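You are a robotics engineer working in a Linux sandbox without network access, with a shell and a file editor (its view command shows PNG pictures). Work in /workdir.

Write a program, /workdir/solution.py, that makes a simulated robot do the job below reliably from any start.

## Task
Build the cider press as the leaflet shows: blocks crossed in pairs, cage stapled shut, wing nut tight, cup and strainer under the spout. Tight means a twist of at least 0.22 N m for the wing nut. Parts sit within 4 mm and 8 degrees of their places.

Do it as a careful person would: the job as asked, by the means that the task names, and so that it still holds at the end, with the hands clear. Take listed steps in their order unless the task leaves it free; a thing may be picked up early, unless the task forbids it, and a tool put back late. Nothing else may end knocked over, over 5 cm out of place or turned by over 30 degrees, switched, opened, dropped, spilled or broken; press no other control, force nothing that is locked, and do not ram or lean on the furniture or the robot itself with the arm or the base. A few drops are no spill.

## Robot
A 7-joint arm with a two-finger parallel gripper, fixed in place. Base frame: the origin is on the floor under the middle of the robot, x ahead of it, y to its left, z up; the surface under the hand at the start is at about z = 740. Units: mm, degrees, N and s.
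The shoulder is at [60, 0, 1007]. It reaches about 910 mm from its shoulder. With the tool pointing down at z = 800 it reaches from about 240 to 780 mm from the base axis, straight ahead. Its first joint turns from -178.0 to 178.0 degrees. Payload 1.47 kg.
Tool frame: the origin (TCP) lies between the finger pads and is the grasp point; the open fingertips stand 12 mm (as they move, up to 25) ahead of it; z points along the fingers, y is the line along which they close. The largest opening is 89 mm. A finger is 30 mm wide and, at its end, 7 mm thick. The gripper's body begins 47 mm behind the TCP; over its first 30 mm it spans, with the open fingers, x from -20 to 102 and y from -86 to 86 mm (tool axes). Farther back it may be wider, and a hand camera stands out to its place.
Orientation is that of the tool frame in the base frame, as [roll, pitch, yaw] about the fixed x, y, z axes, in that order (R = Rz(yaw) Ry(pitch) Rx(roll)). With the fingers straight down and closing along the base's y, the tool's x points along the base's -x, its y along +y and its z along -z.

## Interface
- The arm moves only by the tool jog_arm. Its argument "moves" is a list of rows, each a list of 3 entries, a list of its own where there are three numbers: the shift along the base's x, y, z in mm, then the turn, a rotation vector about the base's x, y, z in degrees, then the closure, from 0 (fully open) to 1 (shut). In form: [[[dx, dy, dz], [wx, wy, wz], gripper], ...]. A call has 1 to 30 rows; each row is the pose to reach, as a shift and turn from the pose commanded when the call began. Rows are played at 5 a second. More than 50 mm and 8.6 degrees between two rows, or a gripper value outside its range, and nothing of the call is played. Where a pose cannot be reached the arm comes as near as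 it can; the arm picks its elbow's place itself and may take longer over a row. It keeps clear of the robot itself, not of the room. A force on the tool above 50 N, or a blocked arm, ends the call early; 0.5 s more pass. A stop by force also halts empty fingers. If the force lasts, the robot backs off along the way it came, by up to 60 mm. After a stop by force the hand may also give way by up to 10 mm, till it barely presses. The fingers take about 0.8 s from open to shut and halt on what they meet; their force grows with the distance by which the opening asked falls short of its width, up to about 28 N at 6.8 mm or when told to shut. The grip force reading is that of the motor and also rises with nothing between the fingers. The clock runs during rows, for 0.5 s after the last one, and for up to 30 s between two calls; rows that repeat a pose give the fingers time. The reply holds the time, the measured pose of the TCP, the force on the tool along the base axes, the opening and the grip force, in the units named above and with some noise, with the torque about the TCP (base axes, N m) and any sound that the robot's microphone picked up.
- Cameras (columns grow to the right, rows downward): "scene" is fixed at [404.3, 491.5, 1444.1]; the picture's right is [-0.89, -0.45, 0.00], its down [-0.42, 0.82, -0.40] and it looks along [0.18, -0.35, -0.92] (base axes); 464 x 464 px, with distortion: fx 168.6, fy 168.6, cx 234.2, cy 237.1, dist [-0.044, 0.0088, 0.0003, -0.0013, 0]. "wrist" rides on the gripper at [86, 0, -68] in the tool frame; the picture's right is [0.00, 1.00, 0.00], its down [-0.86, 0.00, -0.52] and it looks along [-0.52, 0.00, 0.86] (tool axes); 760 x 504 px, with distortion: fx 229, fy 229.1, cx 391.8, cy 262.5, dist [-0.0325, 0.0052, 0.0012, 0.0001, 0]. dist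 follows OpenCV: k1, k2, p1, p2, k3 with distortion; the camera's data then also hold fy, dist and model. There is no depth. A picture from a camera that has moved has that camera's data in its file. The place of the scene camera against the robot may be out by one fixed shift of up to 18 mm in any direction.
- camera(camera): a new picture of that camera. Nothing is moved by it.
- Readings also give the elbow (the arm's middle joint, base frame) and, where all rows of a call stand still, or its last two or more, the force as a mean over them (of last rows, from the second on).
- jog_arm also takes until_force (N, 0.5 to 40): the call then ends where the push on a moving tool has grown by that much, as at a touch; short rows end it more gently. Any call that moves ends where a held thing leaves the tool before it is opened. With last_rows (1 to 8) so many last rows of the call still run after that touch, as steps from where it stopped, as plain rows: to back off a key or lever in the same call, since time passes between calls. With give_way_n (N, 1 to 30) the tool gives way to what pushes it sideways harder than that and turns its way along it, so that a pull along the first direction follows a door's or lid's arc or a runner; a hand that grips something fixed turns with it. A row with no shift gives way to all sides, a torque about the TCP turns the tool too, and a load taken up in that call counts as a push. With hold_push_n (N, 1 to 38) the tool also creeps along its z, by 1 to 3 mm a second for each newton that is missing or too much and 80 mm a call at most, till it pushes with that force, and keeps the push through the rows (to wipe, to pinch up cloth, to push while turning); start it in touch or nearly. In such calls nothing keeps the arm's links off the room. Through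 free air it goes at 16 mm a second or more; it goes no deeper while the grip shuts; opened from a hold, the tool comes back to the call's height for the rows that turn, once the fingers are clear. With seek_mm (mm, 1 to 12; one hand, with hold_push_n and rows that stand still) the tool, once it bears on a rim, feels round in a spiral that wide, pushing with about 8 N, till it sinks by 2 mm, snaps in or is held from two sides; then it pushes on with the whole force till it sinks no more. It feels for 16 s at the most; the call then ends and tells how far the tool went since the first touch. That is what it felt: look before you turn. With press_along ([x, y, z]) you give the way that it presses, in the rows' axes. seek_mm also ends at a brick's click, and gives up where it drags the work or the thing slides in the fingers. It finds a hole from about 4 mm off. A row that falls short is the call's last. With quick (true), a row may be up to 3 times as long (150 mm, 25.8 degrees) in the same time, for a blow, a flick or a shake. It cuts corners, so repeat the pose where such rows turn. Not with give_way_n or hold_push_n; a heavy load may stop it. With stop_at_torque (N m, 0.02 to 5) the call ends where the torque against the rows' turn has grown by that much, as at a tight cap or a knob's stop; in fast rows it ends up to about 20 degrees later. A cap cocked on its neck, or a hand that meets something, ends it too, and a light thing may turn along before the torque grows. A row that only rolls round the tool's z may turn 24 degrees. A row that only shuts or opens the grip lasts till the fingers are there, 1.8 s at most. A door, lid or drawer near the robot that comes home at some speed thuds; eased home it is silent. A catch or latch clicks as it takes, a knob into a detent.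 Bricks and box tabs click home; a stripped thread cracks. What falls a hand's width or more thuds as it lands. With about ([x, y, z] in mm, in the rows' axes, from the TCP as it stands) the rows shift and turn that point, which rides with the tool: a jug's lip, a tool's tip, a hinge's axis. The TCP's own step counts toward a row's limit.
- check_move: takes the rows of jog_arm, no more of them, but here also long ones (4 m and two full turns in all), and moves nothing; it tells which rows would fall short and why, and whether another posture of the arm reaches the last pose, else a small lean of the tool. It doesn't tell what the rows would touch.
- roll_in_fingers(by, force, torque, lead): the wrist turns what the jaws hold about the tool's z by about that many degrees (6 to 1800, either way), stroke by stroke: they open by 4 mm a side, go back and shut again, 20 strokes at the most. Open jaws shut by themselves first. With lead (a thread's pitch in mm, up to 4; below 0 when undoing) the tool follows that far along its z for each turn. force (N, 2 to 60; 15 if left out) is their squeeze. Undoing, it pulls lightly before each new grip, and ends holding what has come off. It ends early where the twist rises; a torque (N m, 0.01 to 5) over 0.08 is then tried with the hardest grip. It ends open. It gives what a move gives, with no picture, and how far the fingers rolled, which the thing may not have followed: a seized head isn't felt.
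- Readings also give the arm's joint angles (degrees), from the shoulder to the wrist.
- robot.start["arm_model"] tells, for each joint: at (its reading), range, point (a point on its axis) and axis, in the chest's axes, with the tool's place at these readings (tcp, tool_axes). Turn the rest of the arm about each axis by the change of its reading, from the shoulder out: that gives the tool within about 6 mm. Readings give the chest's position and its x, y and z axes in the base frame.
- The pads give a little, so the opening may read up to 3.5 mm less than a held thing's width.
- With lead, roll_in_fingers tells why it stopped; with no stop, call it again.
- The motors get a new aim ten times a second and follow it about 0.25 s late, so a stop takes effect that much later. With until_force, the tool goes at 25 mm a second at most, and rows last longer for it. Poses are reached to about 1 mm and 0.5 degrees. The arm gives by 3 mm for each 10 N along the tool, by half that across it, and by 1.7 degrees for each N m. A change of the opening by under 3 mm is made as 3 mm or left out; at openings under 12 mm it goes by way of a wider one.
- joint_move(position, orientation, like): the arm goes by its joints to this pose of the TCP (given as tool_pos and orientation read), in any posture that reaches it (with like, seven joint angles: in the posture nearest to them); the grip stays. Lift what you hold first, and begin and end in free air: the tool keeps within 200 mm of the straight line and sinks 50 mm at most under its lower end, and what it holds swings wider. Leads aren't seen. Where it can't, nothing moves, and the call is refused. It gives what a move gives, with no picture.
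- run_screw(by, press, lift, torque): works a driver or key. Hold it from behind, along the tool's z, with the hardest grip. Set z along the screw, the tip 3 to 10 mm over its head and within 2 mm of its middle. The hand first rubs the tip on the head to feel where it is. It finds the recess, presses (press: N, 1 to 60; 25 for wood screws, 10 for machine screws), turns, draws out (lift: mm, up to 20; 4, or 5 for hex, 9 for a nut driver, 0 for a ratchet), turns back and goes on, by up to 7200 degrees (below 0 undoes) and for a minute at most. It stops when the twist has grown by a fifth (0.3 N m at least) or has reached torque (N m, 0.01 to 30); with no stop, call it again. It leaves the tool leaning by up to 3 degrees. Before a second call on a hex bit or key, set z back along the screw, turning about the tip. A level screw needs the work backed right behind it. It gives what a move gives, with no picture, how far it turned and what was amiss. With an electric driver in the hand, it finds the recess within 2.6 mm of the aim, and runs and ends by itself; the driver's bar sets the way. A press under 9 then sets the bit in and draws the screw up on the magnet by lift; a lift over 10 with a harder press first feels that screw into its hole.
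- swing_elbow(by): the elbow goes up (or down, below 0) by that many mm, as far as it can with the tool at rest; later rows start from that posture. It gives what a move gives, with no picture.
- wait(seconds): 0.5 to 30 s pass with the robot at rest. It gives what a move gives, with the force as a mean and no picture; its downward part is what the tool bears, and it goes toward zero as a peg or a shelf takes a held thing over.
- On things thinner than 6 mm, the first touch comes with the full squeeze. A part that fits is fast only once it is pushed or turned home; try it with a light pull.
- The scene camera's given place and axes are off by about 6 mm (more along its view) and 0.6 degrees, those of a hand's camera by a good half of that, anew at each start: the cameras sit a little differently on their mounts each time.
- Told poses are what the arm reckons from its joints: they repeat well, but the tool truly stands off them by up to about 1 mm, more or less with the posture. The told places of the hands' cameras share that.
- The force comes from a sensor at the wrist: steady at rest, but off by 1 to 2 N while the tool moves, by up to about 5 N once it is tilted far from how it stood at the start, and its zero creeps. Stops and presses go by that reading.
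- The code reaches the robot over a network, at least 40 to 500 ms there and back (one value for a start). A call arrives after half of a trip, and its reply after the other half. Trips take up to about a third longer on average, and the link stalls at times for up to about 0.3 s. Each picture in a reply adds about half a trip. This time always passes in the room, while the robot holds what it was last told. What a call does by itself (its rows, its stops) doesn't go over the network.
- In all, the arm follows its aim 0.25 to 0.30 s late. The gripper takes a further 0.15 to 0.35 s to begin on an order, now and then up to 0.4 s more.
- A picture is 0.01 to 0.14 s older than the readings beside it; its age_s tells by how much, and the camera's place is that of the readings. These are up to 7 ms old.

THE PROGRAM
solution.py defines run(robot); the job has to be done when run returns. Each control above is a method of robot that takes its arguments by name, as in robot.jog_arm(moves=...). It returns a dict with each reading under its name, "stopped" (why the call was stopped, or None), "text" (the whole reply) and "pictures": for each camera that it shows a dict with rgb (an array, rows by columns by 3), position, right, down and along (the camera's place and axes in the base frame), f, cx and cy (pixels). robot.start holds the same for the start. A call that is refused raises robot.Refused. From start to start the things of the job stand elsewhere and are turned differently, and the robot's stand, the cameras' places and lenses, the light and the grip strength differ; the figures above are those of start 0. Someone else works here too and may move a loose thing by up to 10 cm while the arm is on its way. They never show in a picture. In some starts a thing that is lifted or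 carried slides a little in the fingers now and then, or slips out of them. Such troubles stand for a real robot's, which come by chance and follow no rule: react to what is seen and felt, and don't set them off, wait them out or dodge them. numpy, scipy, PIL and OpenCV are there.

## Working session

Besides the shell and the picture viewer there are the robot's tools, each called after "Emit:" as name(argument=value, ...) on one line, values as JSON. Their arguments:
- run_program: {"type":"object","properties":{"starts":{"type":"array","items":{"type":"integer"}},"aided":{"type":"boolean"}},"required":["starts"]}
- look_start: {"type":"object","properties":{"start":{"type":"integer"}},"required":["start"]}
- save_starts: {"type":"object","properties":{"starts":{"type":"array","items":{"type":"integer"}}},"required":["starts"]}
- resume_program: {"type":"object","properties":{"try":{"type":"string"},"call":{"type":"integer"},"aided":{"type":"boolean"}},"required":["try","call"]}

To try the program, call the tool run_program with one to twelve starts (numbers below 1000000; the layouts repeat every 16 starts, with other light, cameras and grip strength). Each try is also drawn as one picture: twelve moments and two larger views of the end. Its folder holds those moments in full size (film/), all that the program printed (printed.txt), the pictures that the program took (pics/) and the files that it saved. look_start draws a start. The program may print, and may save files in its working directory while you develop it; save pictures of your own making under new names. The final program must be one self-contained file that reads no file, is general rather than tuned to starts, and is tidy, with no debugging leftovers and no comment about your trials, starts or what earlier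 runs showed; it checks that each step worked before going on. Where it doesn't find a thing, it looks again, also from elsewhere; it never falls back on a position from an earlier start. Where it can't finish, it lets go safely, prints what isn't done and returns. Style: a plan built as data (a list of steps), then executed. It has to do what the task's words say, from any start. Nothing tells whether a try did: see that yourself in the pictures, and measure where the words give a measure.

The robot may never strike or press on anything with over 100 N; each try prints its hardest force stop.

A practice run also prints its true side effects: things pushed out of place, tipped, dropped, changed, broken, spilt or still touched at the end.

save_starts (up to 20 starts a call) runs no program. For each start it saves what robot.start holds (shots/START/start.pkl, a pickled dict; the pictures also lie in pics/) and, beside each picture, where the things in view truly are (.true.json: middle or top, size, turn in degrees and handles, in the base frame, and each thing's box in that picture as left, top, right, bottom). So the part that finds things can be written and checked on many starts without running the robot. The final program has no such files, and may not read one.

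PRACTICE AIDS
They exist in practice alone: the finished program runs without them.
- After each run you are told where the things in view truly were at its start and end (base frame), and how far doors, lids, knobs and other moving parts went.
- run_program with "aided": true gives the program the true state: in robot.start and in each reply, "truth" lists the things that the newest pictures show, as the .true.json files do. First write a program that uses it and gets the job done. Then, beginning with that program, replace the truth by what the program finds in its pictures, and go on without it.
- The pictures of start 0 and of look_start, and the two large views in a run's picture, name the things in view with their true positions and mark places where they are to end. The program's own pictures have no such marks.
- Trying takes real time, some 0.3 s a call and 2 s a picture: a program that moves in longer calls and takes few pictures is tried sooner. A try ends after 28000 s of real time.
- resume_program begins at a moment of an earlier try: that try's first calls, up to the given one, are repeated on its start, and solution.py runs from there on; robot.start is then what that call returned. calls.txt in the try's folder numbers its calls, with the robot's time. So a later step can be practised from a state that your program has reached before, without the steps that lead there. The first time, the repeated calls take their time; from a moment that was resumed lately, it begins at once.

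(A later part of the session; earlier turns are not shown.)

```bash
cd /workdir; cat src/0*.py src/10_geometry.py src/20_hand.py src/25_parts.py
```

```text
from contextlib import suppress
from dataclasses import dataclass, field, replace
from functools import cached_property, lru_cache
from itertools import islice, product

import cv2
import numpy as np
from scipy import fft, linalg
from scipy.spatial import ConvexHull
from scipy.spatial.transform import Rotation

# ------------------------------------------------------------------ geometry

UP = np.array([0.0, 0.0, 1.0])


def shift(x=0.0, y=0.0, z=0.0):
    pose = np.eye(4)
    pose[:3, 3] = x, y, z
    return pose


def turn(x=0.0, y=0.0, z=0.0):
    """The pose of a rotation vector, in degrees."""
    pose = np.eye(4)
    pose[:3, :3] = cv2.Rodrigues(np.radians([float(x), float(y), float(z)]))[0]
    return pose


def inverse(pose):
    back = np.eye(4)
    back[:3, :3] = pose[:3, :3].T
    back[:3, 3] = -pose[:3, :3].T @ pose[:3, 3]
    return back


def apply(pose, points):
    return np.asarray(points, float) @ pose[:3, :3].T + pose[:3, 3]


def unit(vectors):
    return vectors / np.maximum(np.linalg.norm(vectors, axis=-1, keepdims=True), 1e-9)


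def wrap(degrees):
    return (degrees + 180.0) % 360.0 - 180.0


def yaw_of(pose):
    return np.degrees(np.arctan2(pose[1, 0], pose[0, 0]))


def between(start, end):
    """Shift and rotation vector, in the base's axes, from one pose to another."""
    spin = Rotation.from_matrix(end[:3, :3] @ start[:3, :3].T).as_rotvec(degrees=True)
    return end[:3, 3] - start[:3, 3], spin


def apart(start, end):
    """Distance and angle between two poses."""
    return tuple(np.linalg.norm(part) for part in between(start, end))


def moved(pose, by, spin=(0, 0, 0)):
    """A pose shifted, and turned about its own origin, in the base's axes."""
    return shift(*(pose[:3, 3] + by)) @ turn(*spin) @ shift(*-pose[:3, 3]) @ pose


def spun(pose, angle, about=None):
    """A pose turned about the vertical through a point, or through its origin."""
    about = pose[:3, 3] if about is None else about
    return shift(*about) @ turn(z=angle) @ shift(*-about) @ pose


def level(pose):
    """A pose at the same place and with the same heading, but level."""
    return shift(*pose[:3, 3]) @ turn(z=yaw_of(pose))


def steps_to(start, end, length, angle):
    """Poses along the straight way, the end included, no more than that length and angle apart."""
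    by, spin = between(start, end)
    count = max(1, int(np.ceil(max(np.linalg.norm(by) / length, np.linalg.norm(spin) / angle))))
    return [moved(start, by * share, spin * share) for share in np.arange(1, count + 1) / count]


def arc(radius, first=0.0, last=360.0, count=25):
    angles = np.radians(np.linspace(first, last, count))
    return radius * np.c_[np.cos(angles), np.sin(angles)]


def at_height(outline, z):
    return np.c_[outline, np.full(len(outline), float(z))]


class Shape:
    """A rigid thing: convex solids, which hide and obstruct, and the edges that a picture shows."""

    def __init__(self):
        self.hulls, self.rounds = [], []
        self.edge_points, self.edge_ways = np.zeros((0, 3)), np.zeros((0, 3))
        self.planes, self.first_plane = np.zeros((0, 4)), []

    def solid(self, corners, at=np.eye(4)):
        corners = apply(at, corners)
        faces = ConvexHull(corners).equations
        faces = faces[np.unique(faces.round(3) + 0.0, axis=0, return_index=True)[1]]
        self.hulls.append(corners)
        self.first_plane.append(len(self.planes))
        self.planes = np.vstack([self.planes, faces])
        self.corners = np.vstack(self.hulls)
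        self.middle, self.half = (self.corners.min(0) + self.corners.max(0)) / 2, np.ptp(self.corners, axis=0) / 2
        self.radius = np.linalg.norm(self.corners - self.middle, axis=1).max()
        return self

    def path(self, corners, at=np.eye(4), spacing=3.0):
        corners = apply(at, corners)
        for a, b in zip(corners[:-1], corners[1:]):
            count = max(1, int(np.linalg.norm(b - a) / spacing + 0.37))
            self.edge_points = np.vstack([self.edge_points, a + np.outer((np.arange(count) + 0.5) / count, b - a)])
            self.edge_ways = np.vstack([self.edge_ways, np.tile(unit(b - a), (count, 1))])
        return self

    def circle(self, radius, z, at=np.eye(4), first=0.0, last=360.0):
        count = max(16, int(np.radians(last - first) * radius / 3.0))
        rim = at_height(arc(radius, first, last, 2 * count + 1)[1::2], z)
        self.edge_points = np.vstack([self.edge_points, apply(at, rim)])
        self.edge_ways = np.vstack([self.edge_ways, unit(np.cross(UP, rim)) @ at[:3, :3].T])
        return self

    def prism(self, outline, z0, z1, at=np.eye(4), edges=True):
        low, high = at_height(outline, z0), at_height(outline, z1)
        if edges:
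            for corners in [np.vstack([low, low[:1]]), np.vstack([high, high[:1]]), *zip(low, high)]:
                self.path(corners, at)
        return self.solid(np.vstack([low, high]), at)

    def box(self, x0, x1, y0, y1, z0, z1, at=np.eye(4), edges=True):
        return self.prism([(x0, y0), (x1, y0), (x1, y1), (x0, y1)], z0, z1, at, edges)

    def drum(self, radius, z0, z1, at=np.eye(4), rims=True, sides=True):
        if rims:
            self.circle(radius, z0, at).circle(radius, z1, at)
        if sides:
            heights = np.linspace(z0, z1, max(3, int((z1 - z0) / 2.6)))[1:-1]
            self.rounds.append((apply(at, np.outer(heights, UP)), at[:3, 2], radius))
        return self.prism(arc(radius, count=13 if radius < 10 else 25)[:-1], z0, z1, at, edges=False)

    def edges(self, eye):
        """Points on the edges and outlines that an eye there may see, and their directions."""
        points, ways = [self.edge_points], [self.edge_ways]
        for line, axis, radius in self.rounds:
            toward = eye - line[0] - axis * ((eye - line[0]) @ axis)
            sine = radius / max(np.linalg.norm(toward), 1e-6)
            if sine < 0.8:
                for side in (-1, 1):
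                    out = sine * unit(toward) + side * np.sqrt(1 - sine ** 2) * np.cross(axis, unit(toward))
                    points.append(line + radius * out)
                    ways.append(np.tile(axis, (len(line), 1)))
        return np.vstack(points), np.vstack(ways)

    def distance(self, points):
        """How far, at least, each point lies outside."""
        heights = points @ self.planes[:, :3].T + self.planes[:, 3]
        return np.maximum.reduceat(heights, self.first_plane, axis=1).min(1)

    def hides(self, eye, points, grow=-0.35):
        """Which points the solids, grown by that much, hide from the eye."""
        start = points @ self.planes[:, :3].T + self.planes[:, 3] - grow
        rate = unit(eye - points) @ self.planes[:, :3].T
        cross = -start / np.where(np.abs(rate) < 1e-9, 1e-9, rate)
        entering = rate <= -1e-9
        enter = np.maximum.reduceat(np.where(entering, cross, 0.0), self.first_plane, axis=1)
        leave = np.minimum.reduceat(np.where(entering, np.inf, cross), self.first_plane, axis=1)
        leave = np.minimum(leave, np.linalg.norm(eye - points, axis=1)[:, None])
        return (leave > np.maximum(enter, 0.0) + 0.05).any(1)


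def clearance(points, bodies, far=20.0):
    """How near points come to these (shape, pose) bodies; far, if they keep farther off than that."""
    least = far
    for shape, pose in bodies:
        local = apply(inverse(pose), points)
        local = local[(np.abs(local - shape.middle) < shape.half + least).all(1)]
        if len(local):
            least = min(least, shape.distance(local).min())
    return least


# ------------------------------------------------------------------ the hand

OPEN = 88.8
WRIST = 247.0       # how far the wrist lies behind the TCP


def tool_down(yaw, lean=0.0):
    """Fingers down with the camera toward yaw; a lean tips the hand's back toward the camera's side."""
    return turn(z=yaw) @ turn(y=lean) @ turn(x=180)


def tip_of(gap):
    """How far the fingertips stand ahead of the TCP at an opening."""
    return np.sqrt(55.0 ** 2 - (gap / 2 - 9.0) ** 2) - 29.9


def hand_shape(gap):
    """Fingers, linkage and body at an opening, in the tool's frame."""
    return _hand_shape(int(round(gap)))


@lru_cache(maxsize=None)
def _hand_shape(gap):
    half, tip, hand = gap / 2, tip_of(gap), Shape()
    for at in (np.eye(4), turn(z=180)):
        hand.box(-15.5, 15.5, half, half + 7, tip - 39, tip, at, edges=False)
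        hand.box(-13, 13, half + 4, half + 12, tip - 44, tip - 11, at, edges=False)
        knuckle = [(half + 33, tip - 58), (half + 33, tip - 68), (half + 5, tip - 50)]
        for rest in ([(half + 5, tip - 36), (half + 17, tip - 38)], [(48, -97), (14, -76)]):
            hand.solid([(x, y, z) for x in (-13, 13) for y, z in knuckle + rest], at)
    return hand.solid([(x * a, y * b, z) for a in (-1, 1) for b in (-1, 1) for x, y, z in (
        (20, 40, -47), (15, 50, -49), (26, 44, -56), (20, 54, -60), (30, 30, -77), (22, 54, -90),
        (34, 20, -110), (38, 12, -150), (20, 47, -145))])


def skin(corners, spacing):
    """Points all over the surface of a convex solid."""
    points = []
    for a, b, c in corners[ConvexHull(corners).simplices]:
        count = int(max(np.linalg.norm([b - a, c - a, c - b], axis=1)) / (spacing / 2)) + 1
        points += [a + (i * (b - a) + j * (c - a)) / count for i in range(count + 1) for j in range(count + 1 - i)]
    points = np.vstack([corners, points])
    thinned = np.unique(np.floor(points / spacing), axis=0, return_index=True)[1]
    return np.vstack([corners, points[thinned]])


@lru_cache(maxsize=None)
def _hand_skin(gap):
    rear = Shape().box(-58, -30, -16, 16, -123, -85, edges=False)
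    rear.solid([(x, y, z) for y in (-22, 22) for x, z in ((104, -56), (120, -84), (112, -102), (84, -106), (66, -78))])
    rear.solid([(x, y, z) for y in (-10, 10) for x, z in ((76, -86), (86, -100), (30, -132), (30, -112))])
    rear.drum(39, -190, -150).box(-11, 11, -56, -30, -184, -162, edges=False)
    hulls = _hand_shape(gap).hulls
    pads, links = hulls[0:8:4], hulls[1:4] + hulls[5:]
    return (np.vstack([skin(hull, 5.0) for hull in pads]),
            np.vstack([skin(hull, 9.0) for hull in links + rear.hulls]))


def hand_skin(gap):
    """Points on the two pads, and on all the rest of the hand with its camera and boxes."""
    return _hand_skin(int(round(gap)))


@dataclass(eq=False)
class Grip:
    """A way to hold a thing: the tool's pose in the thing's frame, and the point between the pads.

    With a skew the jaws come on turned by that much, and line the thing up as they shut.
    """
    pose: np.ndarray
    point: np.ndarray
    width: float
    cost: float
    skew: float = 0.0

    @property
    def opening(self):
        return min(OPEN, self.width + 22 + 0.9 * abs(self.skew))

    @property
    def release(self):
        return self.width + 9


def pinches(floor, height, width, yaws, leans, offsets=(0,), skews=(0,), cost=0.0):
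    """Grips on a thing of some width that rises by a height from the floor down to which the pads may reach."""
    pad = np.array([(x, 0, tip_of(width) - z) for x in np.linspace(-15, 15, 31) for z in range(38)])
    grips = []
    for yaw, lean, offset, skew in product(yaws, leans, offsets, skews):
        across, _, up = apply(tool_down(0, lean), pad).T
        at = floor @ turn(z=yaw) @ shift(offset)
        pose = at @ shift(-across[up < up.min() + height].mean(), 0, -up.min()) @ tool_down(0, lean)
        grips.append(Grip(pose, at[:3, 3], width, cost + (lean / 30) ** 2 + (offset / 30) ** 2 + abs(skew) / 8, skew))
    return grips


# ----------------------------------------------------------------- the things
# Each shape stands on z = 0 as it lies on the table. The press's x axis runs from the spindle to the spout.

TABLE = 740.0
BOARD, FLOOR, SPINDLE_TOP, CUP_X = 16.0, 103.3, 247.4, 131.8
LUG_X, LUG_Y, LUG_TOP = 12.0, 91.0, 86.0
LUGS = [(LUG_X, LUG_Y, LUG_TOP), (LUG_X, -LUG_Y, LUG_TOP)]
REST_TOP = 32.3
LYING = shift(0, 9, 6) @ turn(x=90)     # a staple on its side, from the frame in which its legs point down
LEG = 25.0
NUT_START, NUT_SEAT, PITCH = FLOOR + 129.5, FLOOR + 119.3, 2.0
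STANDOFF = 45.0                         # the last look at a thing is from this far above the grip


def press_shape():
    press = Shape().box(-110.3, 173.7, -107, 107, 0, BOARD).drum(98.8, 99, FLOOR, rims=False, sides=False)
    for radius, z in ((98.8, 114.3), (93.6, 114.3), (93.6, FLOOR), (98.8, 99)):
        press.circle(radius, z, first=10, last=350)
    for angle in range(15, 360, 15):
        press.box(93.6, 98.3, -12.6, 12.6, 99, 114.3, turn(z=angle), edges=False)
    for side in (1, -1):
        press.box(-2, 2, side * 71.3, side * 87.4, FLOOR, 116)
        press.box(98.8, 117.2, side * 11.3, side * 14.7, 99.5, 112.3)
        press.box(-13, 13, -3.5, 3.5, BOARD, BOARD + 8, shift(CUP_X - 11, side * 31.5) @ turn(z=side * 18), edges=False)
    press.box(93.6, 117.2, -11.3, 11.3, 99.5, FLOOR, edges=False)
    press.drum(6.7, FLOOR, SPINDLE_TOP - 5, rims=False).drum(4, SPINDLE_TOP - 5, SPINDLE_TOP, rims=False, sides=False)
    press.circle(4, SPINDLE_TOP).circle(27.1, BOARD, shift(CUP_X)).circle(23.8, BOARD, shift(CUP_X))
    for angle in (60, 180, 300):
        press.drum(6.5, BOARD, 99, turn(z=angle) @ shift(88.7), rims=False)
    return press


def cage_shape():
    cage = Shape()
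    for stave in range(8):
        cage.box(70.7, 78.3, -11.15, 11.15, 0, 94, turn(z=(stave - 3.5) * 22.12))
    for z0, z1 in ((14, 30), (70, 86)):
        cage.circle(80.5, z0, first=-84, last=84).circle(80.5, z1, first=-84, last=84)
        for angle in range(-77, 78, 14):
            cage.box(78.3, 80, -9.8, 9.8, z0, z1, turn(z=angle), edges=False)
    for side in (1, -1):
        at = shift(LUG_X, side * LUG_Y)
        cage.drum(7.3, 69, LUG_TOP, at).circle(3.3, LUG_TOP, at)
    return cage


def moon_shape():
    moon = Shape().box(24.2, 43.4, -42.6, 42.6, 12, 26).prism(arc(65.6, -76, 76, 13), 0, 12, edges=False)
    for side in (1, -1):
        moon.prism([(1, side * 15.5), (1, side * 65.6), (16, side * 63.6), (16, side * 8)], 0, 12, edges=False)
    for z in (0, 12):
        moon.circle(65.6, z, first=-89, last=89).circle(15.5, z, first=-86, last=86)
        moon.path([(1, 15.5, z), (1, 65.6, z)]).path([(1, -15.5, z), (1, -65.6, z)])
    return moon


def nut_shape():
    nut = Shape().drum(14.8, 0, 20).circle(7.6, 20)
    wing = [(13, 2), (21.5, 6.3), (29.7, 20.5), (29.1, 32), (26.8, 35.3), (18.2, 34.1), (13, 20)]
    for angle in (0, 180):
        nut.prism(wing, -3.9, 3.9, turn(z=angle) @ turn(x=90))
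    return nut


def staple_shape():
    staple = Shape().box(-17.5, 17.5, -5.5, 5.5, 0.4, 17.6, LYING)
    for side in (1, -1):
        at = LYING @ shift(side * LUG_X)
        staple.drum(1.7, -20, 0, at, rims=False).drum(1.0, -LEG, -20, at, rims=False, sides=False)
    return staple


def cup_shape():
    cup = Shape().drum(27, 0, 54).circle(23.9, 54).circle(27, 43.9).circle(27, 49.5)
    cup.drum(3.5, 14, 41, shift(45.3), rims=False)
    for z in (12.9, 42.8):
        cup.drum(3.5, 27, 43, shift(z=z) @ turn(y=90), rims=False)
    return cup.path([(29, -3.4, 44), (47, -3.4, 44), (48.8, 0, 44), (47, 3.4, 44), (29, 3.4, 44)], spacing=1.5)


def strainer_shape():
    strainer = Shape().circle(29, 17).circle(26.9, 17).circle(29, 7).circle(19.9, 9).circle(15.9, 2)
    for angle in range(0, 360, 20):
        strainer.box(26.9, 28.6, -5, 5, 7, 17, turn(z=angle), edges=False)
        strainer.box(19.9, 28, -4.4, 4.4, 7, 9, turn(z=angle), edges=False)
    return strainer.drum(17, 0, 2, rims=False, sides=False)


def rest_shape():
    rest = Shape().box(-44.8, 44.8, -29.8, 29.8, 0, REST_TOP)
    for x in (-24, 24):
        for y in (-LUG_X, LUG_X):
            rest.circle(3.5, REST_TOP, shift(x, y))
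    return rest


def leaflet_shape():
    """The sheet leans back along its x axis; its foot lies along y."""
    leaflet = Shape().prism([(0, 0), (0, 4), (151, 265), (190, 0)], -210, 210, turn(x=90), edges=False)
    for y in (-210, -120, -40, 40, 120, 210):
        leaflet.path([(0, y, 4.5), (136, y, 240)], spacing=8)
    return leaflet.path([(0, -210, 4), (0, 210, 4)], spacing=8)


@dataclass(eq=False)
class Kind:
    """A kind of thing: how many there are, their shape, its turn of symmetry, where it shows which colour, its grips."""
    name: str
    count: int
    shape: Shape
    period: float
    colour: str
    spots: np.ndarray
    grips: list = ()
    rests: tuple = (np.eye(4),)     # the ways in which it may lie on the table


def spots_along(x0, x1, y, z):
    return at_height(np.c_[np.linspace(x0, x1, 9), np.full(9, y)], z)


LEANS, FAR_LEANS, SKEWS = (0, 12, -12, 24, -24, 35, -36, -48), (-36, -48, -56), (25, -25, 42, -42)
PRESS = Kind("press", 1, press_shape(), 360, "red", at_height(arc(50), FLOOR))
LEAFLET = Kind("leaflet", 1, leaflet_shape(), 360, "pale",
               np.array([(x, y, 6 + x * 1.73) for x in range(10, 71, 15) for y in range(-180, 181, 60)]))
CAGE = Kind("cage half", 2, cage_shape(), 360, "wood", at_height(arc(74.5, -77.4, 77.4, 8), 94),
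            [grip for gap in (0, 1, -1, 2, -2) for grip in
             pinches(turn(z=22.12 * gap) @ shift(74.8, 0, 70), 24, 11.4, (90, -90), LEANS, cost=2.5 * abs(gap))])
DISC = Kind("drain disc", 1, Shape().drum(67.8, 0, 10).drum(13.8, 10, 24).circle(7.9, 24), 0, "wood",
            at_height(arc(50), 10), pinches(shift(z=12), 12, 27.6, (0,), (0, 20, -20, 37, 41, -40)))
MOON = Kind("half-moon board", 2, moon_shape(), 360, "wood", at_height(arc(55, -80, 80, 12), 12),
            pinches(shift(33.8, 0, 14), 12, 19.2, (90, -90), LEANS, (0, 14, -14, 24, -24))
            + pinches(shift(33.8, 0, 14), 12, 19.2, (90, -90), FAR_LEANS, skews=SKEWS))
REST = Kind("staple rest", 1, rest_shape(), 180, "wood", spots_along(-35, 35, 0, REST_TOP))
PLATE = Kind("pressure plate", 1, Shape().drum(43.8, 0, 6).drum(15.7, 6, 18).circle(8, 18), 0, "red",
             at_height(arc(32), 6), pinches(shift(z=8), 10, 31.4, (0,), LEANS))
CUP = Kind("cup", 1, cup_shape(), 360, "pale", at_height(arc(25.5), 54),
           pinches(shift(z=32), 22, 54, (0, 180), LEANS)
           + pinches(shift(z=32), 22, 54, (25, -25, 48, -48, 132, -132, 155, -155), LEANS, cost=1)
           + pinches(shift(z=47.5), 6.5, 54, (70, -70, 90, -90, 110, -110), LEANS, cost=4))
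BLOCK = Kind("block", 6, Shape().box(-49.7, 49.7, -10.85, 10.85, 0, 20), 180, "wood", spots_along(-42, 42, 0, 20),
             pinches(shift(z=3), 17, 21.7, (0,), LEANS, (0, 22, -22, 30, -30))
             + pinches(shift(z=3), 17, 21.7, (0,), FAR_LEANS, skews=SKEWS))
STRAINER = Kind("strainer", 1, strainer_shape(), 0, "grey", at_height(arc(23), 9),
                pinches(shift(z=4), 13, 58, (0,), LEANS))
WASHER = Kind("washer", 1, Shape().drum(17.6, 0, 5).circle(8.4, 5), 0, "brass", at_height(arc(13), 5),
              pinches(shift(z=-3), 8, 35.2, (0,), LEANS) + pinches(shift(z=1.6), 3.4, 35.2, (0,), LEANS, cost=5),
              (shift(z=8.2), np.eye(4)))
NUT = Kind("wing nut", 1, nut_shape(), 180, "dark",
           np.vstack([at_height(arc(11, count=9), 20), [(22, 0, 34), (-22, 0, 34)]]),
           pinches(shift(z=3), 17, 29.6, (0,), LEANS) + pinches(shift(z=18.5), 14, 59, (90,), LEANS, cost=2)
           + pinches(shift(z=3), 17, 29.6, (20, -20), FAR_LEANS, cost=3))
STAPLE = Kind("staple", 2, staple_shape(), 360, "brass", spots_along(-13, 13, 0, 12),
              pinches(shift(z=2), 9.5, 35, (90, -90), (0, 20, -20, 35, -45, -50, -55))
              + pinches(shift(z=2), 9.5, 35, (90, -90), FAR_LEANS, skews=(20, -20))
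              + pinches(shift(0, 12.7, 2), 9.5, 42.6, (0, 180), (0, 12, -12, -24, -36), cost=4)
              + pinches(LYING @ shift(z=3), 15, 35, (90, -90), (0, 12, -12, 24, -24, -36), (0, 6, -6))
              + pinches(LYING @ shift(z=10), 8, 11, (0, 180), (0, -12, -24, -36), cost=2))
KINDS = [PRESS, LEAFLET, CAGE, DISC, MOON, REST, PLATE, CUP, BLOCK, STRAINER, WASHER, NUT, STAPLE]
TINTS = {   # the least and the most redness, yellowness and lightness, against the table's grey
    "red": ((0.55, -0.3, -2.0), (2.5, 0.5, 0.3)),
    "wood": ((0.08, 0.17, -0.9), (0.5, 0.68, 0.7)),
    "brass": ((0.0, 0.55, -0.9), (0.55, 2.5, 1.0)),
    "dark": ((-0.18, -0.18, -3.0), (0.2, 0.2, -0.3)),
    "pale": ((-0.15, -0.15, 0.03), (0.22, 0.22, 2.0)),
    "grey": ((-0.15, -0.15, -0.5), (0.15, 0.15, 1.2)),
}


@dataclass(eq=False)
class Thing:
    kind: Kind
    pose: np.ndarray
    sure: bool = True       # the last look at its place showed it there
    built: bool = False
    setbacks: int = 0
    way_out: tuple = ()     # offsets by which it leaves a tight place, the farthest first

    @property
    def body(self):
        return self.kind.shape, self.pose

    @property
    def middle(self):
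        return apply(self.pose, self.kind.shape.middle)cat: 'src/0*.py': No such file or directory
```

```bash
cd /workdir; cat src/30_vision.py src/35_scene.py
```

```text
# -------------------------------------------------------------------- vision

SUM = np.ones((1, 3), np.float32)


def told_camera(picture):
    """The pose of a picture's camera as the robot tells it."""
    pose = shift(*picture["position"])
    axes = np.array([picture["right"], picture["down"], picture["along"]], float)
    pose[:3, :3] = Rotation.from_matrix(axes.T).as_matrix()
    return pose


def edge_field(image):
    """How clear the edges at each pixel are (0 to 1), with twice their normal's angle as the phase."""
    dx, dy = (cv2.Sobel(image, -1, *order, scale=0.125) for order in ((1, 0), (0, 1)))
    square = cv2.transform(dx * dx - dy * dy, SUM) + 2j * cv2.transform(dx * dy, SUM)
    return square / (np.abs(square) + (0.012 * (cv2.transform(image, SUM) + 120)) ** 2)


class View:
    """A picture of the hand's camera, with the tool's pose, the camera's place on it and the jaws' opening."""

    def __init__(self, picture, tool, mount, gap):
        self.rgb = np.ascontiguousarray(picture["rgb"])
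        self.smooth = cv2.GaussianBlur(self.rgb.astype(np.float32), (0, 0), 0.6)
        self.tool, self.mount, self.gap = tool, mount, gap
        self.focus = np.array([picture["f"], picture.get("fy", picture["f"])], float)
        self.centre = np.array([picture["cx"], picture["cy"]], float) - 0.5
        self.warp = np.array(picture.get("dist", np.zeros(5)), float)

    @property
    def camera(self):
        return self.tool @ self.mount

    @property
    def eye(self):
        return self.camera[:3, 3]

    @cached_property
    def blurred_edges(self):
        edges = edge_field(self.smooth)
        return cv2.GaussianBlur(np.dstack([edges.real, edges.imag]).astype(np.float32), (0, 0), 2.0)

    def project(self, points):
        """Pixels of points; those behind or far beside the camera land outside the picture."""
        local = apply(inverse(self.camera), points)
        depth = np.maximum(local[..., 2], 1e-3)
        x, y = np.clip(local[..., 0] / depth, -3, 3), np.clip(local[..., 1] / depth, -3, 3)
        k1, k2, p1, p2, k3 = self.warp
        r2 = x * x + y * y
        gain = 1 + r2 * (k1 + r2 * (k2 + r2 * k3))
        bent = [x * gain + 2 * p1 * x * y + p2 * (r2 + 2 * x * x), y * gain + p1 * (r2 + 2 * y * y) + 2 * p2 * x * y]
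        return np.stack(bent, -1) * self.focus + self.centre

    def bearings(self, pixels):
        """Unit rays through pixels, in the camera's axes."""
        bent = ((np.asarray(pixels, float) - self.centre) / self.focus).reshape(-1, 1, 2)
        flat = cv2.undistortPoints(bent, np.eye(3), self.warp).reshape(-1, 2)
        return unit(at_height(flat, 1.0))

    def sample(self, pixels, image=None):
        pixels = pixels.astype(np.float32)
        return cv2.remap(self.smooth if image is None else image, pixels[..., 0], pixels[..., 1], cv2.INTER_LINEAR,
                         borderMode=cv2.BORDER_REPLICATE)

    def in_frame(self, pixels, margin=4):
        return ((pixels >= margin) & (pixels < np.array(self.rgb.shape[1::-1]) - margin)).all(-1)

    def shows(self, points, things=()):
        """Which points lie in the picture, hidden neither by the hand nor by these (shape, pose) things."""
        free = self.in_frame(self.project(points))
        for shape, pose, grow in [(hand_shape(self.gap), self.tool, 1.2)] + [(*thing, -0.35) for thing in things]:
            if free.any():
                back = inverse(pose)
                free[free] = ~shape.hides(apply(back, self.eye), apply(back, points[free]), grow)
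        return free

    def tint(self, points):
        """Redness, yellowness and lightness at these points, against the grey of the table round about."""
        around = at_height(np.vstack([arc(radius) for radius in range(40, 241, 40)]) + points[:, :2].mean(0), TABLE)
        spots, table = (np.log(self.sample(self.project(where)[None])[0] + 5) for where in (points, around))
        table = table[np.argsort(np.ptp(table, axis=1) + ~self.shows(around))[:len(table) // 3]]
        red, green, blue = np.median(spots, 0) - np.median(table, 0)
        return np.array([red - green, green - blue, green])

    def across(self, points, ways):
        """Pixels of edge points, and unit steps in the picture across their edges."""
        pixels = self.project(points)
        along = unit(self.project(points + 0.1 * ways) - pixels)
        return pixels, along[..., ::-1] * (-1, 1)

    def steepness(self, pixels, normals, reach):
        """Offsets across each edge, the colour's slope at them, and the brightness round about."""
        offsets = np.arange(-reach - 1.0, reach + 1.01, 0.5)
        line = pixels[:, None] + offsets[:, None] * normals[:, None]
        along = np.c_[normals[:, 1], -normals[:, 0]][:, None]
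        colours = (self.sample(line - along) + self.sample(line) + self.sample(line + along)) / 3
        slope = np.linalg.norm(colours[:, 2:] - colours[:, :-2], axis=2)
        return offsets[1:-1], slope, colours.mean((1, 2))[:, None] + 40.0

    def nearest_edges(self, pixels, normals, reach):
        """For each point: how far across lies the likeliest edge of the picture, and how clear that is (0 to 1)."""
        offsets, slope, light = self.steepness(pixels, normals, reach)
        before, here, after = slope[:, :-2], slope[:, 1:-1], slope[:, 2:]
        clear = np.where((here >= before) & (here > after), np.clip((here - 2.5) / light / 0.1, 0, 1), 0.0)
        merit = clear * (here / light) ** 0.25 * np.exp(-(offsets[1:-1] / (0.6 * reach + 0.4)) ** 2)
        best = np.arange(len(pixels)), merit.argmax(1)
        fine = 0.25 * (before - after)[best] / np.minimum((before + after - 2 * here)[best], -1e-6)
        return offsets[1:-1][best[1]] + np.clip(fine, -0.25, 0.25), clear[best]


def visible_edges(shape, pose, view, others):
    """The edge points of a shape that a view shows, and their directions, in the shape's axes."""
    points, ways = shape.edges(apply(inverse(pose), view.eye))
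    placed = apply(pose, points)
    end_on = np.abs((unit(placed - view.eye) * (ways @ pose[:3, :3].T)).sum(1)) > 0.97
    keep = view.shows(placed, [(shape, pose), *others]) & ~end_on
    return points[keep], ways[keep]


def misfit(view, pose, edges, reach):
    """For placed edge points: the pixels that each moves per mm, that it is off, and how clear its edge is."""
    points, ways = apply(pose, edges[0]), edges[1] @ pose[:3, :3].T
    pixels, normals = view.across(points, ways)
    rates = np.stack([((view.project(points + 0.1 * axis) - pixels) * normals).sum(1) / 0.1 for axis in np.eye(3)], 1)
    return (points, rates, *view.nearest_edges(pixels, normals, reach))


def leverage(points, rates, frame):
    """The pixels that points move per mm along, and per degree about, the axes of a frame."""
    return np.c_[rates @ frame[:3, :3], np.radians(np.cross(points - frame[:3, 3], rates)) @ frame[:3, :3]]


def borne_out(misses, clear):
    return np.minimum(2 * clear, 1) * (np.abs(misses) < 0.9)


def best_step(equations, strayed, leeway, reach):
    """The step that best explains the misses, with outliers played down, and the share of edges borne out."""
    rows, misses, clear = (np.concatenate(part) for part in zip(*equations))
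    stiffness, step = 1.0 / np.maximum(leeway, 1e-3) ** 2, np.zeros(len(leeway))
    for _ in range(4):
        trust = 0.5 * clear / (1 + ((misses - rows @ step) / (0.3 * reach)) ** 2)
        step = np.linalg.solve(rows.T * trust @ rows + np.diag(stiffness), rows.T * trust @ misses - stiffness * strayed)
    return step, borne_out(misses, clear).mean()


def fit(shape, guess, views, leeway, others=(), reaches=(6, 4, 3, 2, 2, 1.5, 1.5), in_hand=False):
    """Fits a shape's edges to pictures. Gives the pose and the share of its edges that the pictures bear out.

    leeway: how far the guess may be off, in x, y, z (mm) and about them (degrees).
    in_hand: the guess and the result are in the tool's frame.
    """
    pose, support = guess, 0.0
    frames = [view.tool if in_hand else np.eye(4) for view in views]
    for count, reach in enumerate(reaches):
        if count % 3 == 0:
            seen = [visible_edges(shape, frame @ pose, view, others) for view, frame in zip(views, frames)]
        equations = []
        for view, frame, edges in zip(views, frames, seen):
            if len(edges[0]) >= 8:
                points, rates, misses, clear = misfit(view, frame @ pose, edges, reach)
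                equations.append((leverage(points, rates, frame @ shift(*pose[:3, 3])), misses, clear))
        if not equations:
            return guess, 0.0
        step, support = best_step(equations, np.concatenate(between(guess, pose)), leeway, reach)
        pose = moved(pose, step[:3], step[3:])
    return pose, support


def weakest_support(shape, pose, view, others):
    """The share of edges borne out among those that hold a shape against the level shift for which it is least."""
    edges = visible_edges(shape, pose, view, others)
    if len(edges[0]) < 8:
        return 0.0
    _, rates, misses, clear = misfit(view, pose, edges, 1.5)
    rates = rates @ pose[:3, :2]
    return linalg.eigvalsh(rates.T * borne_out(misses, clear) @ rates, rates.T @ rates + 1e-6 * np.eye(2))[0]


def likeliest(shape, guess, view, moves, others):
    """The few unlike moves (poses that act on the guess) after which a shape's edges meet most edges of a picture."""
    points, ways = (part[::len(part) // 120 + 1] for part in visible_edges(shape, guess, view, others))
    if len(points) < 8:
        return []
    turns = (moves @ guess)[:, :3, :3].transpose(0, 2, 1)
    placed = points @ turns + (moves @ guess)[:, None, :3, 3]
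    pixels, normals = view.across(placed, ways @ turns)
    scores = ((view.sample(pixels, view.blurred_edges) @ [1, -1j]) * (normals @ [1, 1j]) ** 2).real.mean(1)
    chosen = []
    for index in np.argsort(-scores)[:100]:
        if all(np.linalg.norm(placed[index] - placed[other], axis=1).max() > 6 for other in chosen):
            chosen.append(index)
    return moves[chosen[:4]]


def locate(shape, guess, view, leeway, moves, others, in_hand=False):
    """Fits a shape to a close view: near the guess or, failing that, after the likeliest of these moves.

    Gives the pose and its weakest support. With in_hand, poses and moves are in the tool's frame.
    """
    frame = view.tool if in_hand else np.eye(4)

    def fit_from(start):
        pose, _ = fit(shape, start, [view], np.array(leeway, float), others, in_hand=in_hand)
        return pose, weakest_support(shape, frame @ pose, view, others)

    near = fit_from(guess)
    if near[1] > 0.72:
        return near
    far = [fit_from(inverse(frame) @ move @ frame @ guess)
           for move in likeliest(shape, frame @ guess, view, frame @ moves @ inverse(frame), others)]
    return max([found for found in far if found[1] > near[1] + 0.08], key=lambda found: found[1], default=near)


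def moves_about(point, shifts, spins):
    """All pairs of a shift and a turn about a point, as poses."""
    turns = np.array([shift(*point) @ turn(*spin) @ shift(*-point) for spin in spins])
    return (np.array([shift(*by) for by in shifts])[:, None] @ turns).reshape(-1, 4, 4)


def calibrate(shape, guess, views, others=()):
    """Fits a fixed thing together with the camera's place on the hand. Gives its pose, that place and the support."""
    leeway = np.array([20, 20, 0.2, 0.05, 0.05, 3, 3, 3, 8, 0.6, 0.6, 0.6])
    pose, mount, strayed = guess, views[0].mount, np.zeros(12)
    for count, reach in enumerate((10, 8, 6, 4, 3, 2, 2, 1.5, 1.5, 1.5)):
        if count % 3 == 0:
            seen = [visible_edges(shape, pose, view, others) for view in views]
        equations = []
        for view, edges in zip(views, seen):
            if len(edges[0]) >= 8:
                points, rates, misses, clear = misfit(view, pose, edges, reach)
                rows = np.c_[leverage(points, rates, shift(*pose[:3, 3])), -leverage(points, rates, view.camera)]
                equations.append((rows, misses, clear))
        step, support = best_step(equations, strayed, leeway, reach)
        strayed += step
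        pose, mount = moved(pose, step[:3], step[3:6]), mount @ shift(*step[6:9]) @ turn(*step[9:])
        for view in views:
            view.mount = mount
    return pose, mount, support


class Chart:
    """A patch of the table on which the edges of several pictures are laid together, height by height."""
    CELL, COARSE = 2.0, 8

    def __init__(self, frame, half_sizes, views, others):
        self.frame, self.views, self.others, self.layers = frame, views, others, {}
        self.counts = [fft.next_fast_len(int(half / self.CELL / self.COARSE * 2) + 1) for half in half_sizes]
        self.size = tuple(self.COARSE * count for count in self.counts)
        cells = np.meshgrid(*((np.arange(count) + 0.5) * self.COARSE - 0.5 for count in self.counts))
        self.grid = self.place_of(np.stack(cells, -1).reshape(-1, 2))

    def place_of(self, cells):
        return apply(self.frame, at_height((cells - np.array(self.size) / 2) * self.CELL, 0))

    def spread(self, values):
        return cv2.resize(values.reshape(*self.counts[::-1], -1).astype(np.float32), self.size)

    def layer(self, height):
        """The spectrum of the edges' doubled directions at a height above the table."""
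        if height not in self.layers:
            points, total, weights = self.grid + height * UP, 0.0, 0.02
            for view in self.views:
                trust = view.shows(points, self.others) * (400 / np.linalg.norm(points - view.eye, axis=1)) ** 4
                if trust.any():
                    trust = self.spread(np.minimum(trust, 3))
                    total = total + trust * edge_field(view.sample(self.spread(view.project(points))))
                    weights = weights + trust
            self.layers[height] = fft.fft2(np.zeros(self.size[::-1], np.complex64) + total / weights)
        return self.layers[height]

    def matches(self, shape, period, rest):
        """The level poses, best first, at which a shape's outline from above meets the most edges."""
        points, ways = shape.edges(shape.middle + 900 * UP)
        keep = (np.abs(ways[:, 2]) < 0.3) & ~shape.hides(shape.middle + 900 * UP, points)
        points, ways = apply(rest, points[keep]), ways[keep]
        heights = np.round(points[:, 2] / 4) * 4
        levels, members = np.unique(heights, return_counts=True)
        levels = levels[np.argsort(-members)[:2]]
        best, yaws = np.full(self.size[::-1], -1, np.float32), np.zeros(self.size[::-1], np.float32)
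        for yaw in np.linspace(0, period, int(np.radians(period) * shape.radius / 5) + 1, endpoint=False):
            spectrum = 0
            for level in levels:
                cells = np.round(apply(turn(z=yaw), points[heights == level])[:, 1::-1] / self.CELL).astype(int)
                normals = 1j * (ways[heights == level] @ [1, 1j, 0]) * np.exp(1j * np.radians(yaw))
                pattern = np.zeros(self.size[::-1], np.complex64)
                np.add.at(pattern, tuple((cells % self.size[::-1]).T), normals ** 2)
                spectrum = spectrum + self.layer(level) * fft.fft2(pattern).conj()
            score = fft.ifft2(spectrum).real / np.isin(heights, levels).sum()
            yaws[score > best] = yaw
            best = np.maximum(best, score)
        rows, columns = np.nonzero((best == cv2.dilate(best, np.ones((13, 13)))) & (best > 0.33))
        for index in np.argsort(-best[rows, columns])[:150]:
            row, column = rows[index], columns[index]
            place = self.place_of(np.array([[column, row]]))[0]
            yield shift(*place) @ turn(z=yaw_of(self.frame) + yaws[row, column]) @ rest, best[row, column]


class Scene:
    """What is known of the things on the table."""

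    def __init__(self):
        self.things, self.outline = [], None

    def draw_outline(self):
        """Notes the part of the table on which the things stand."""
        self.outline = ConvexHull(np.vstack([apply(pose, shape.corners)[:, :2] for shape, pose in self.bodies()])).equations

    def of(self, kind):
        return [thing for thing in self.things if thing.kind is kind]

    def bodies(self, but=None):
        return [thing.body for thing in self.things if thing is not but]

    def screens(self, but=None):
        """The bodies that are tall enough to hide others."""
        return [thing.body for thing in self.things if thing is not but and thing.sure
                and (thing.built or thing.kind.shape.half[2] > 25)]

    def best_views(self, kind, pose, views, but=None):
        """The three nearest views that show most of a thing."""
        spots, screens = apply(pose, kind.spots), [(kind.shape, pose)] + self.screens(but)
        views = sorted(views, key=lambda view: np.linalg.norm(view.eye - pose[:3, 3]))
        return [view for view in views if view.shows(spots, screens).mean() > 0.6][:3]

    def taken(self, kind, pose):
        """Whether a known thing stands where this one would."""
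        spots = apply(pose, kind.spots)
        spots = np.vstack([spots, at_height(spots[:, :2], TABLE + 4)])
        return clearance(spots, [thing.body for thing in self.things if thing.sure]) < 0.5

    def try_guess(self, kind, guess, views):
        """The pose at which the views show such a thing near a guess, and how well; 0 where the colour is wrong."""
        views = [] if self.taken(kind, guess) else self.best_views(kind, guess, views)
        if views:
            tint = np.median([view.tint(apply(guess, kind.spots)) for view in views], 0)
            if (tint > TINTS[kind.colour][0]).all() and (tint < TINTS[kind.colour][1]).all():
                return fit(kind.shape, guess, views, np.array([5, 5, 0.5, 0.1, 0.1, 5]), self.screens(),
                           reaches=(4, 3, 2, 2, 1.5))
        return guess, 0.0

    def candidates(self, kind, rest, chart):
        """The poses at which a chart's pictures may show such a thing, each with its merit."""
        for guess, score in chart.matches(kind.shape, kind.period, rest):
            guesses = [guess, spun(guess, 180)] if kind.period > 180 else [guess]
            pose, support = max((self.try_guess(kind, guess, chart.views) for guess in guesses), key=lambda tried: tried[1])
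            if support + score / 2 > 0.8:
                yield support + score / 2, pose

    def search(self, views, frame, half_sizes, kinds=KINDS):
        """Looks in a patch of the table for the things whose places aren't known."""
        for kind in kinds:
            wanted = kind.count - sum(thing.sure for thing in self.of(kind))
            if wanted <= 0:
                continue
            chart, found = Chart(frame, half_sizes, views, self.screens()), []
            for rest in kind.rests:
                found += islice(self.candidates(kind, rest, chart), wanted + 8)
            for _, pose in sorted(found, key=lambda find: -find[0]):
                if wanted and not self.taken(kind, pose):
                    self.enter(kind, pose)
                    wanted -= 1

    def enter(self, kind, pose):
        """Notes a thing that was found: the nearest that had gone missing, or a new one."""
        missing = [thing for thing in self.of(kind) if not thing.sure]
        if missing:
            thing = min(missing, key=lambda thing: apart(thing.pose, pose)[0])
            thing.pose, thing.sure, thing.way_out = pose, True, ()
        else:
            self.things.append(Thing(kind, pose))

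    def update(self, view, centre):
        """Checks the loose things round a place against a new picture, and finds those that have been moved."""
        for thing in self.things:
            loose = not thing.built and np.linalg.norm(thing.middle - centre) < 300
            if loose and self.best_views(thing.kind, thing.pose, [view], thing):
                screens = self.screens(thing)
                pose, support = fit(thing.kind.shape, thing.pose, [view], np.array([3, 3, 0.3, 0.1, 0.1, 3]), screens,
                                    reaches=(3, 2, 1.5))
                support = (2 * support + weakest_support(thing.kind.shape, pose, view, screens)) / 3
                thing.sure = support > (0.5 if thing.sure else 0.65)
                if thing.sure:
                    thing.pose = pose
        self.search([view], shift(*centre[:2], TABLE), (300, 300), KINDS[2:])
```

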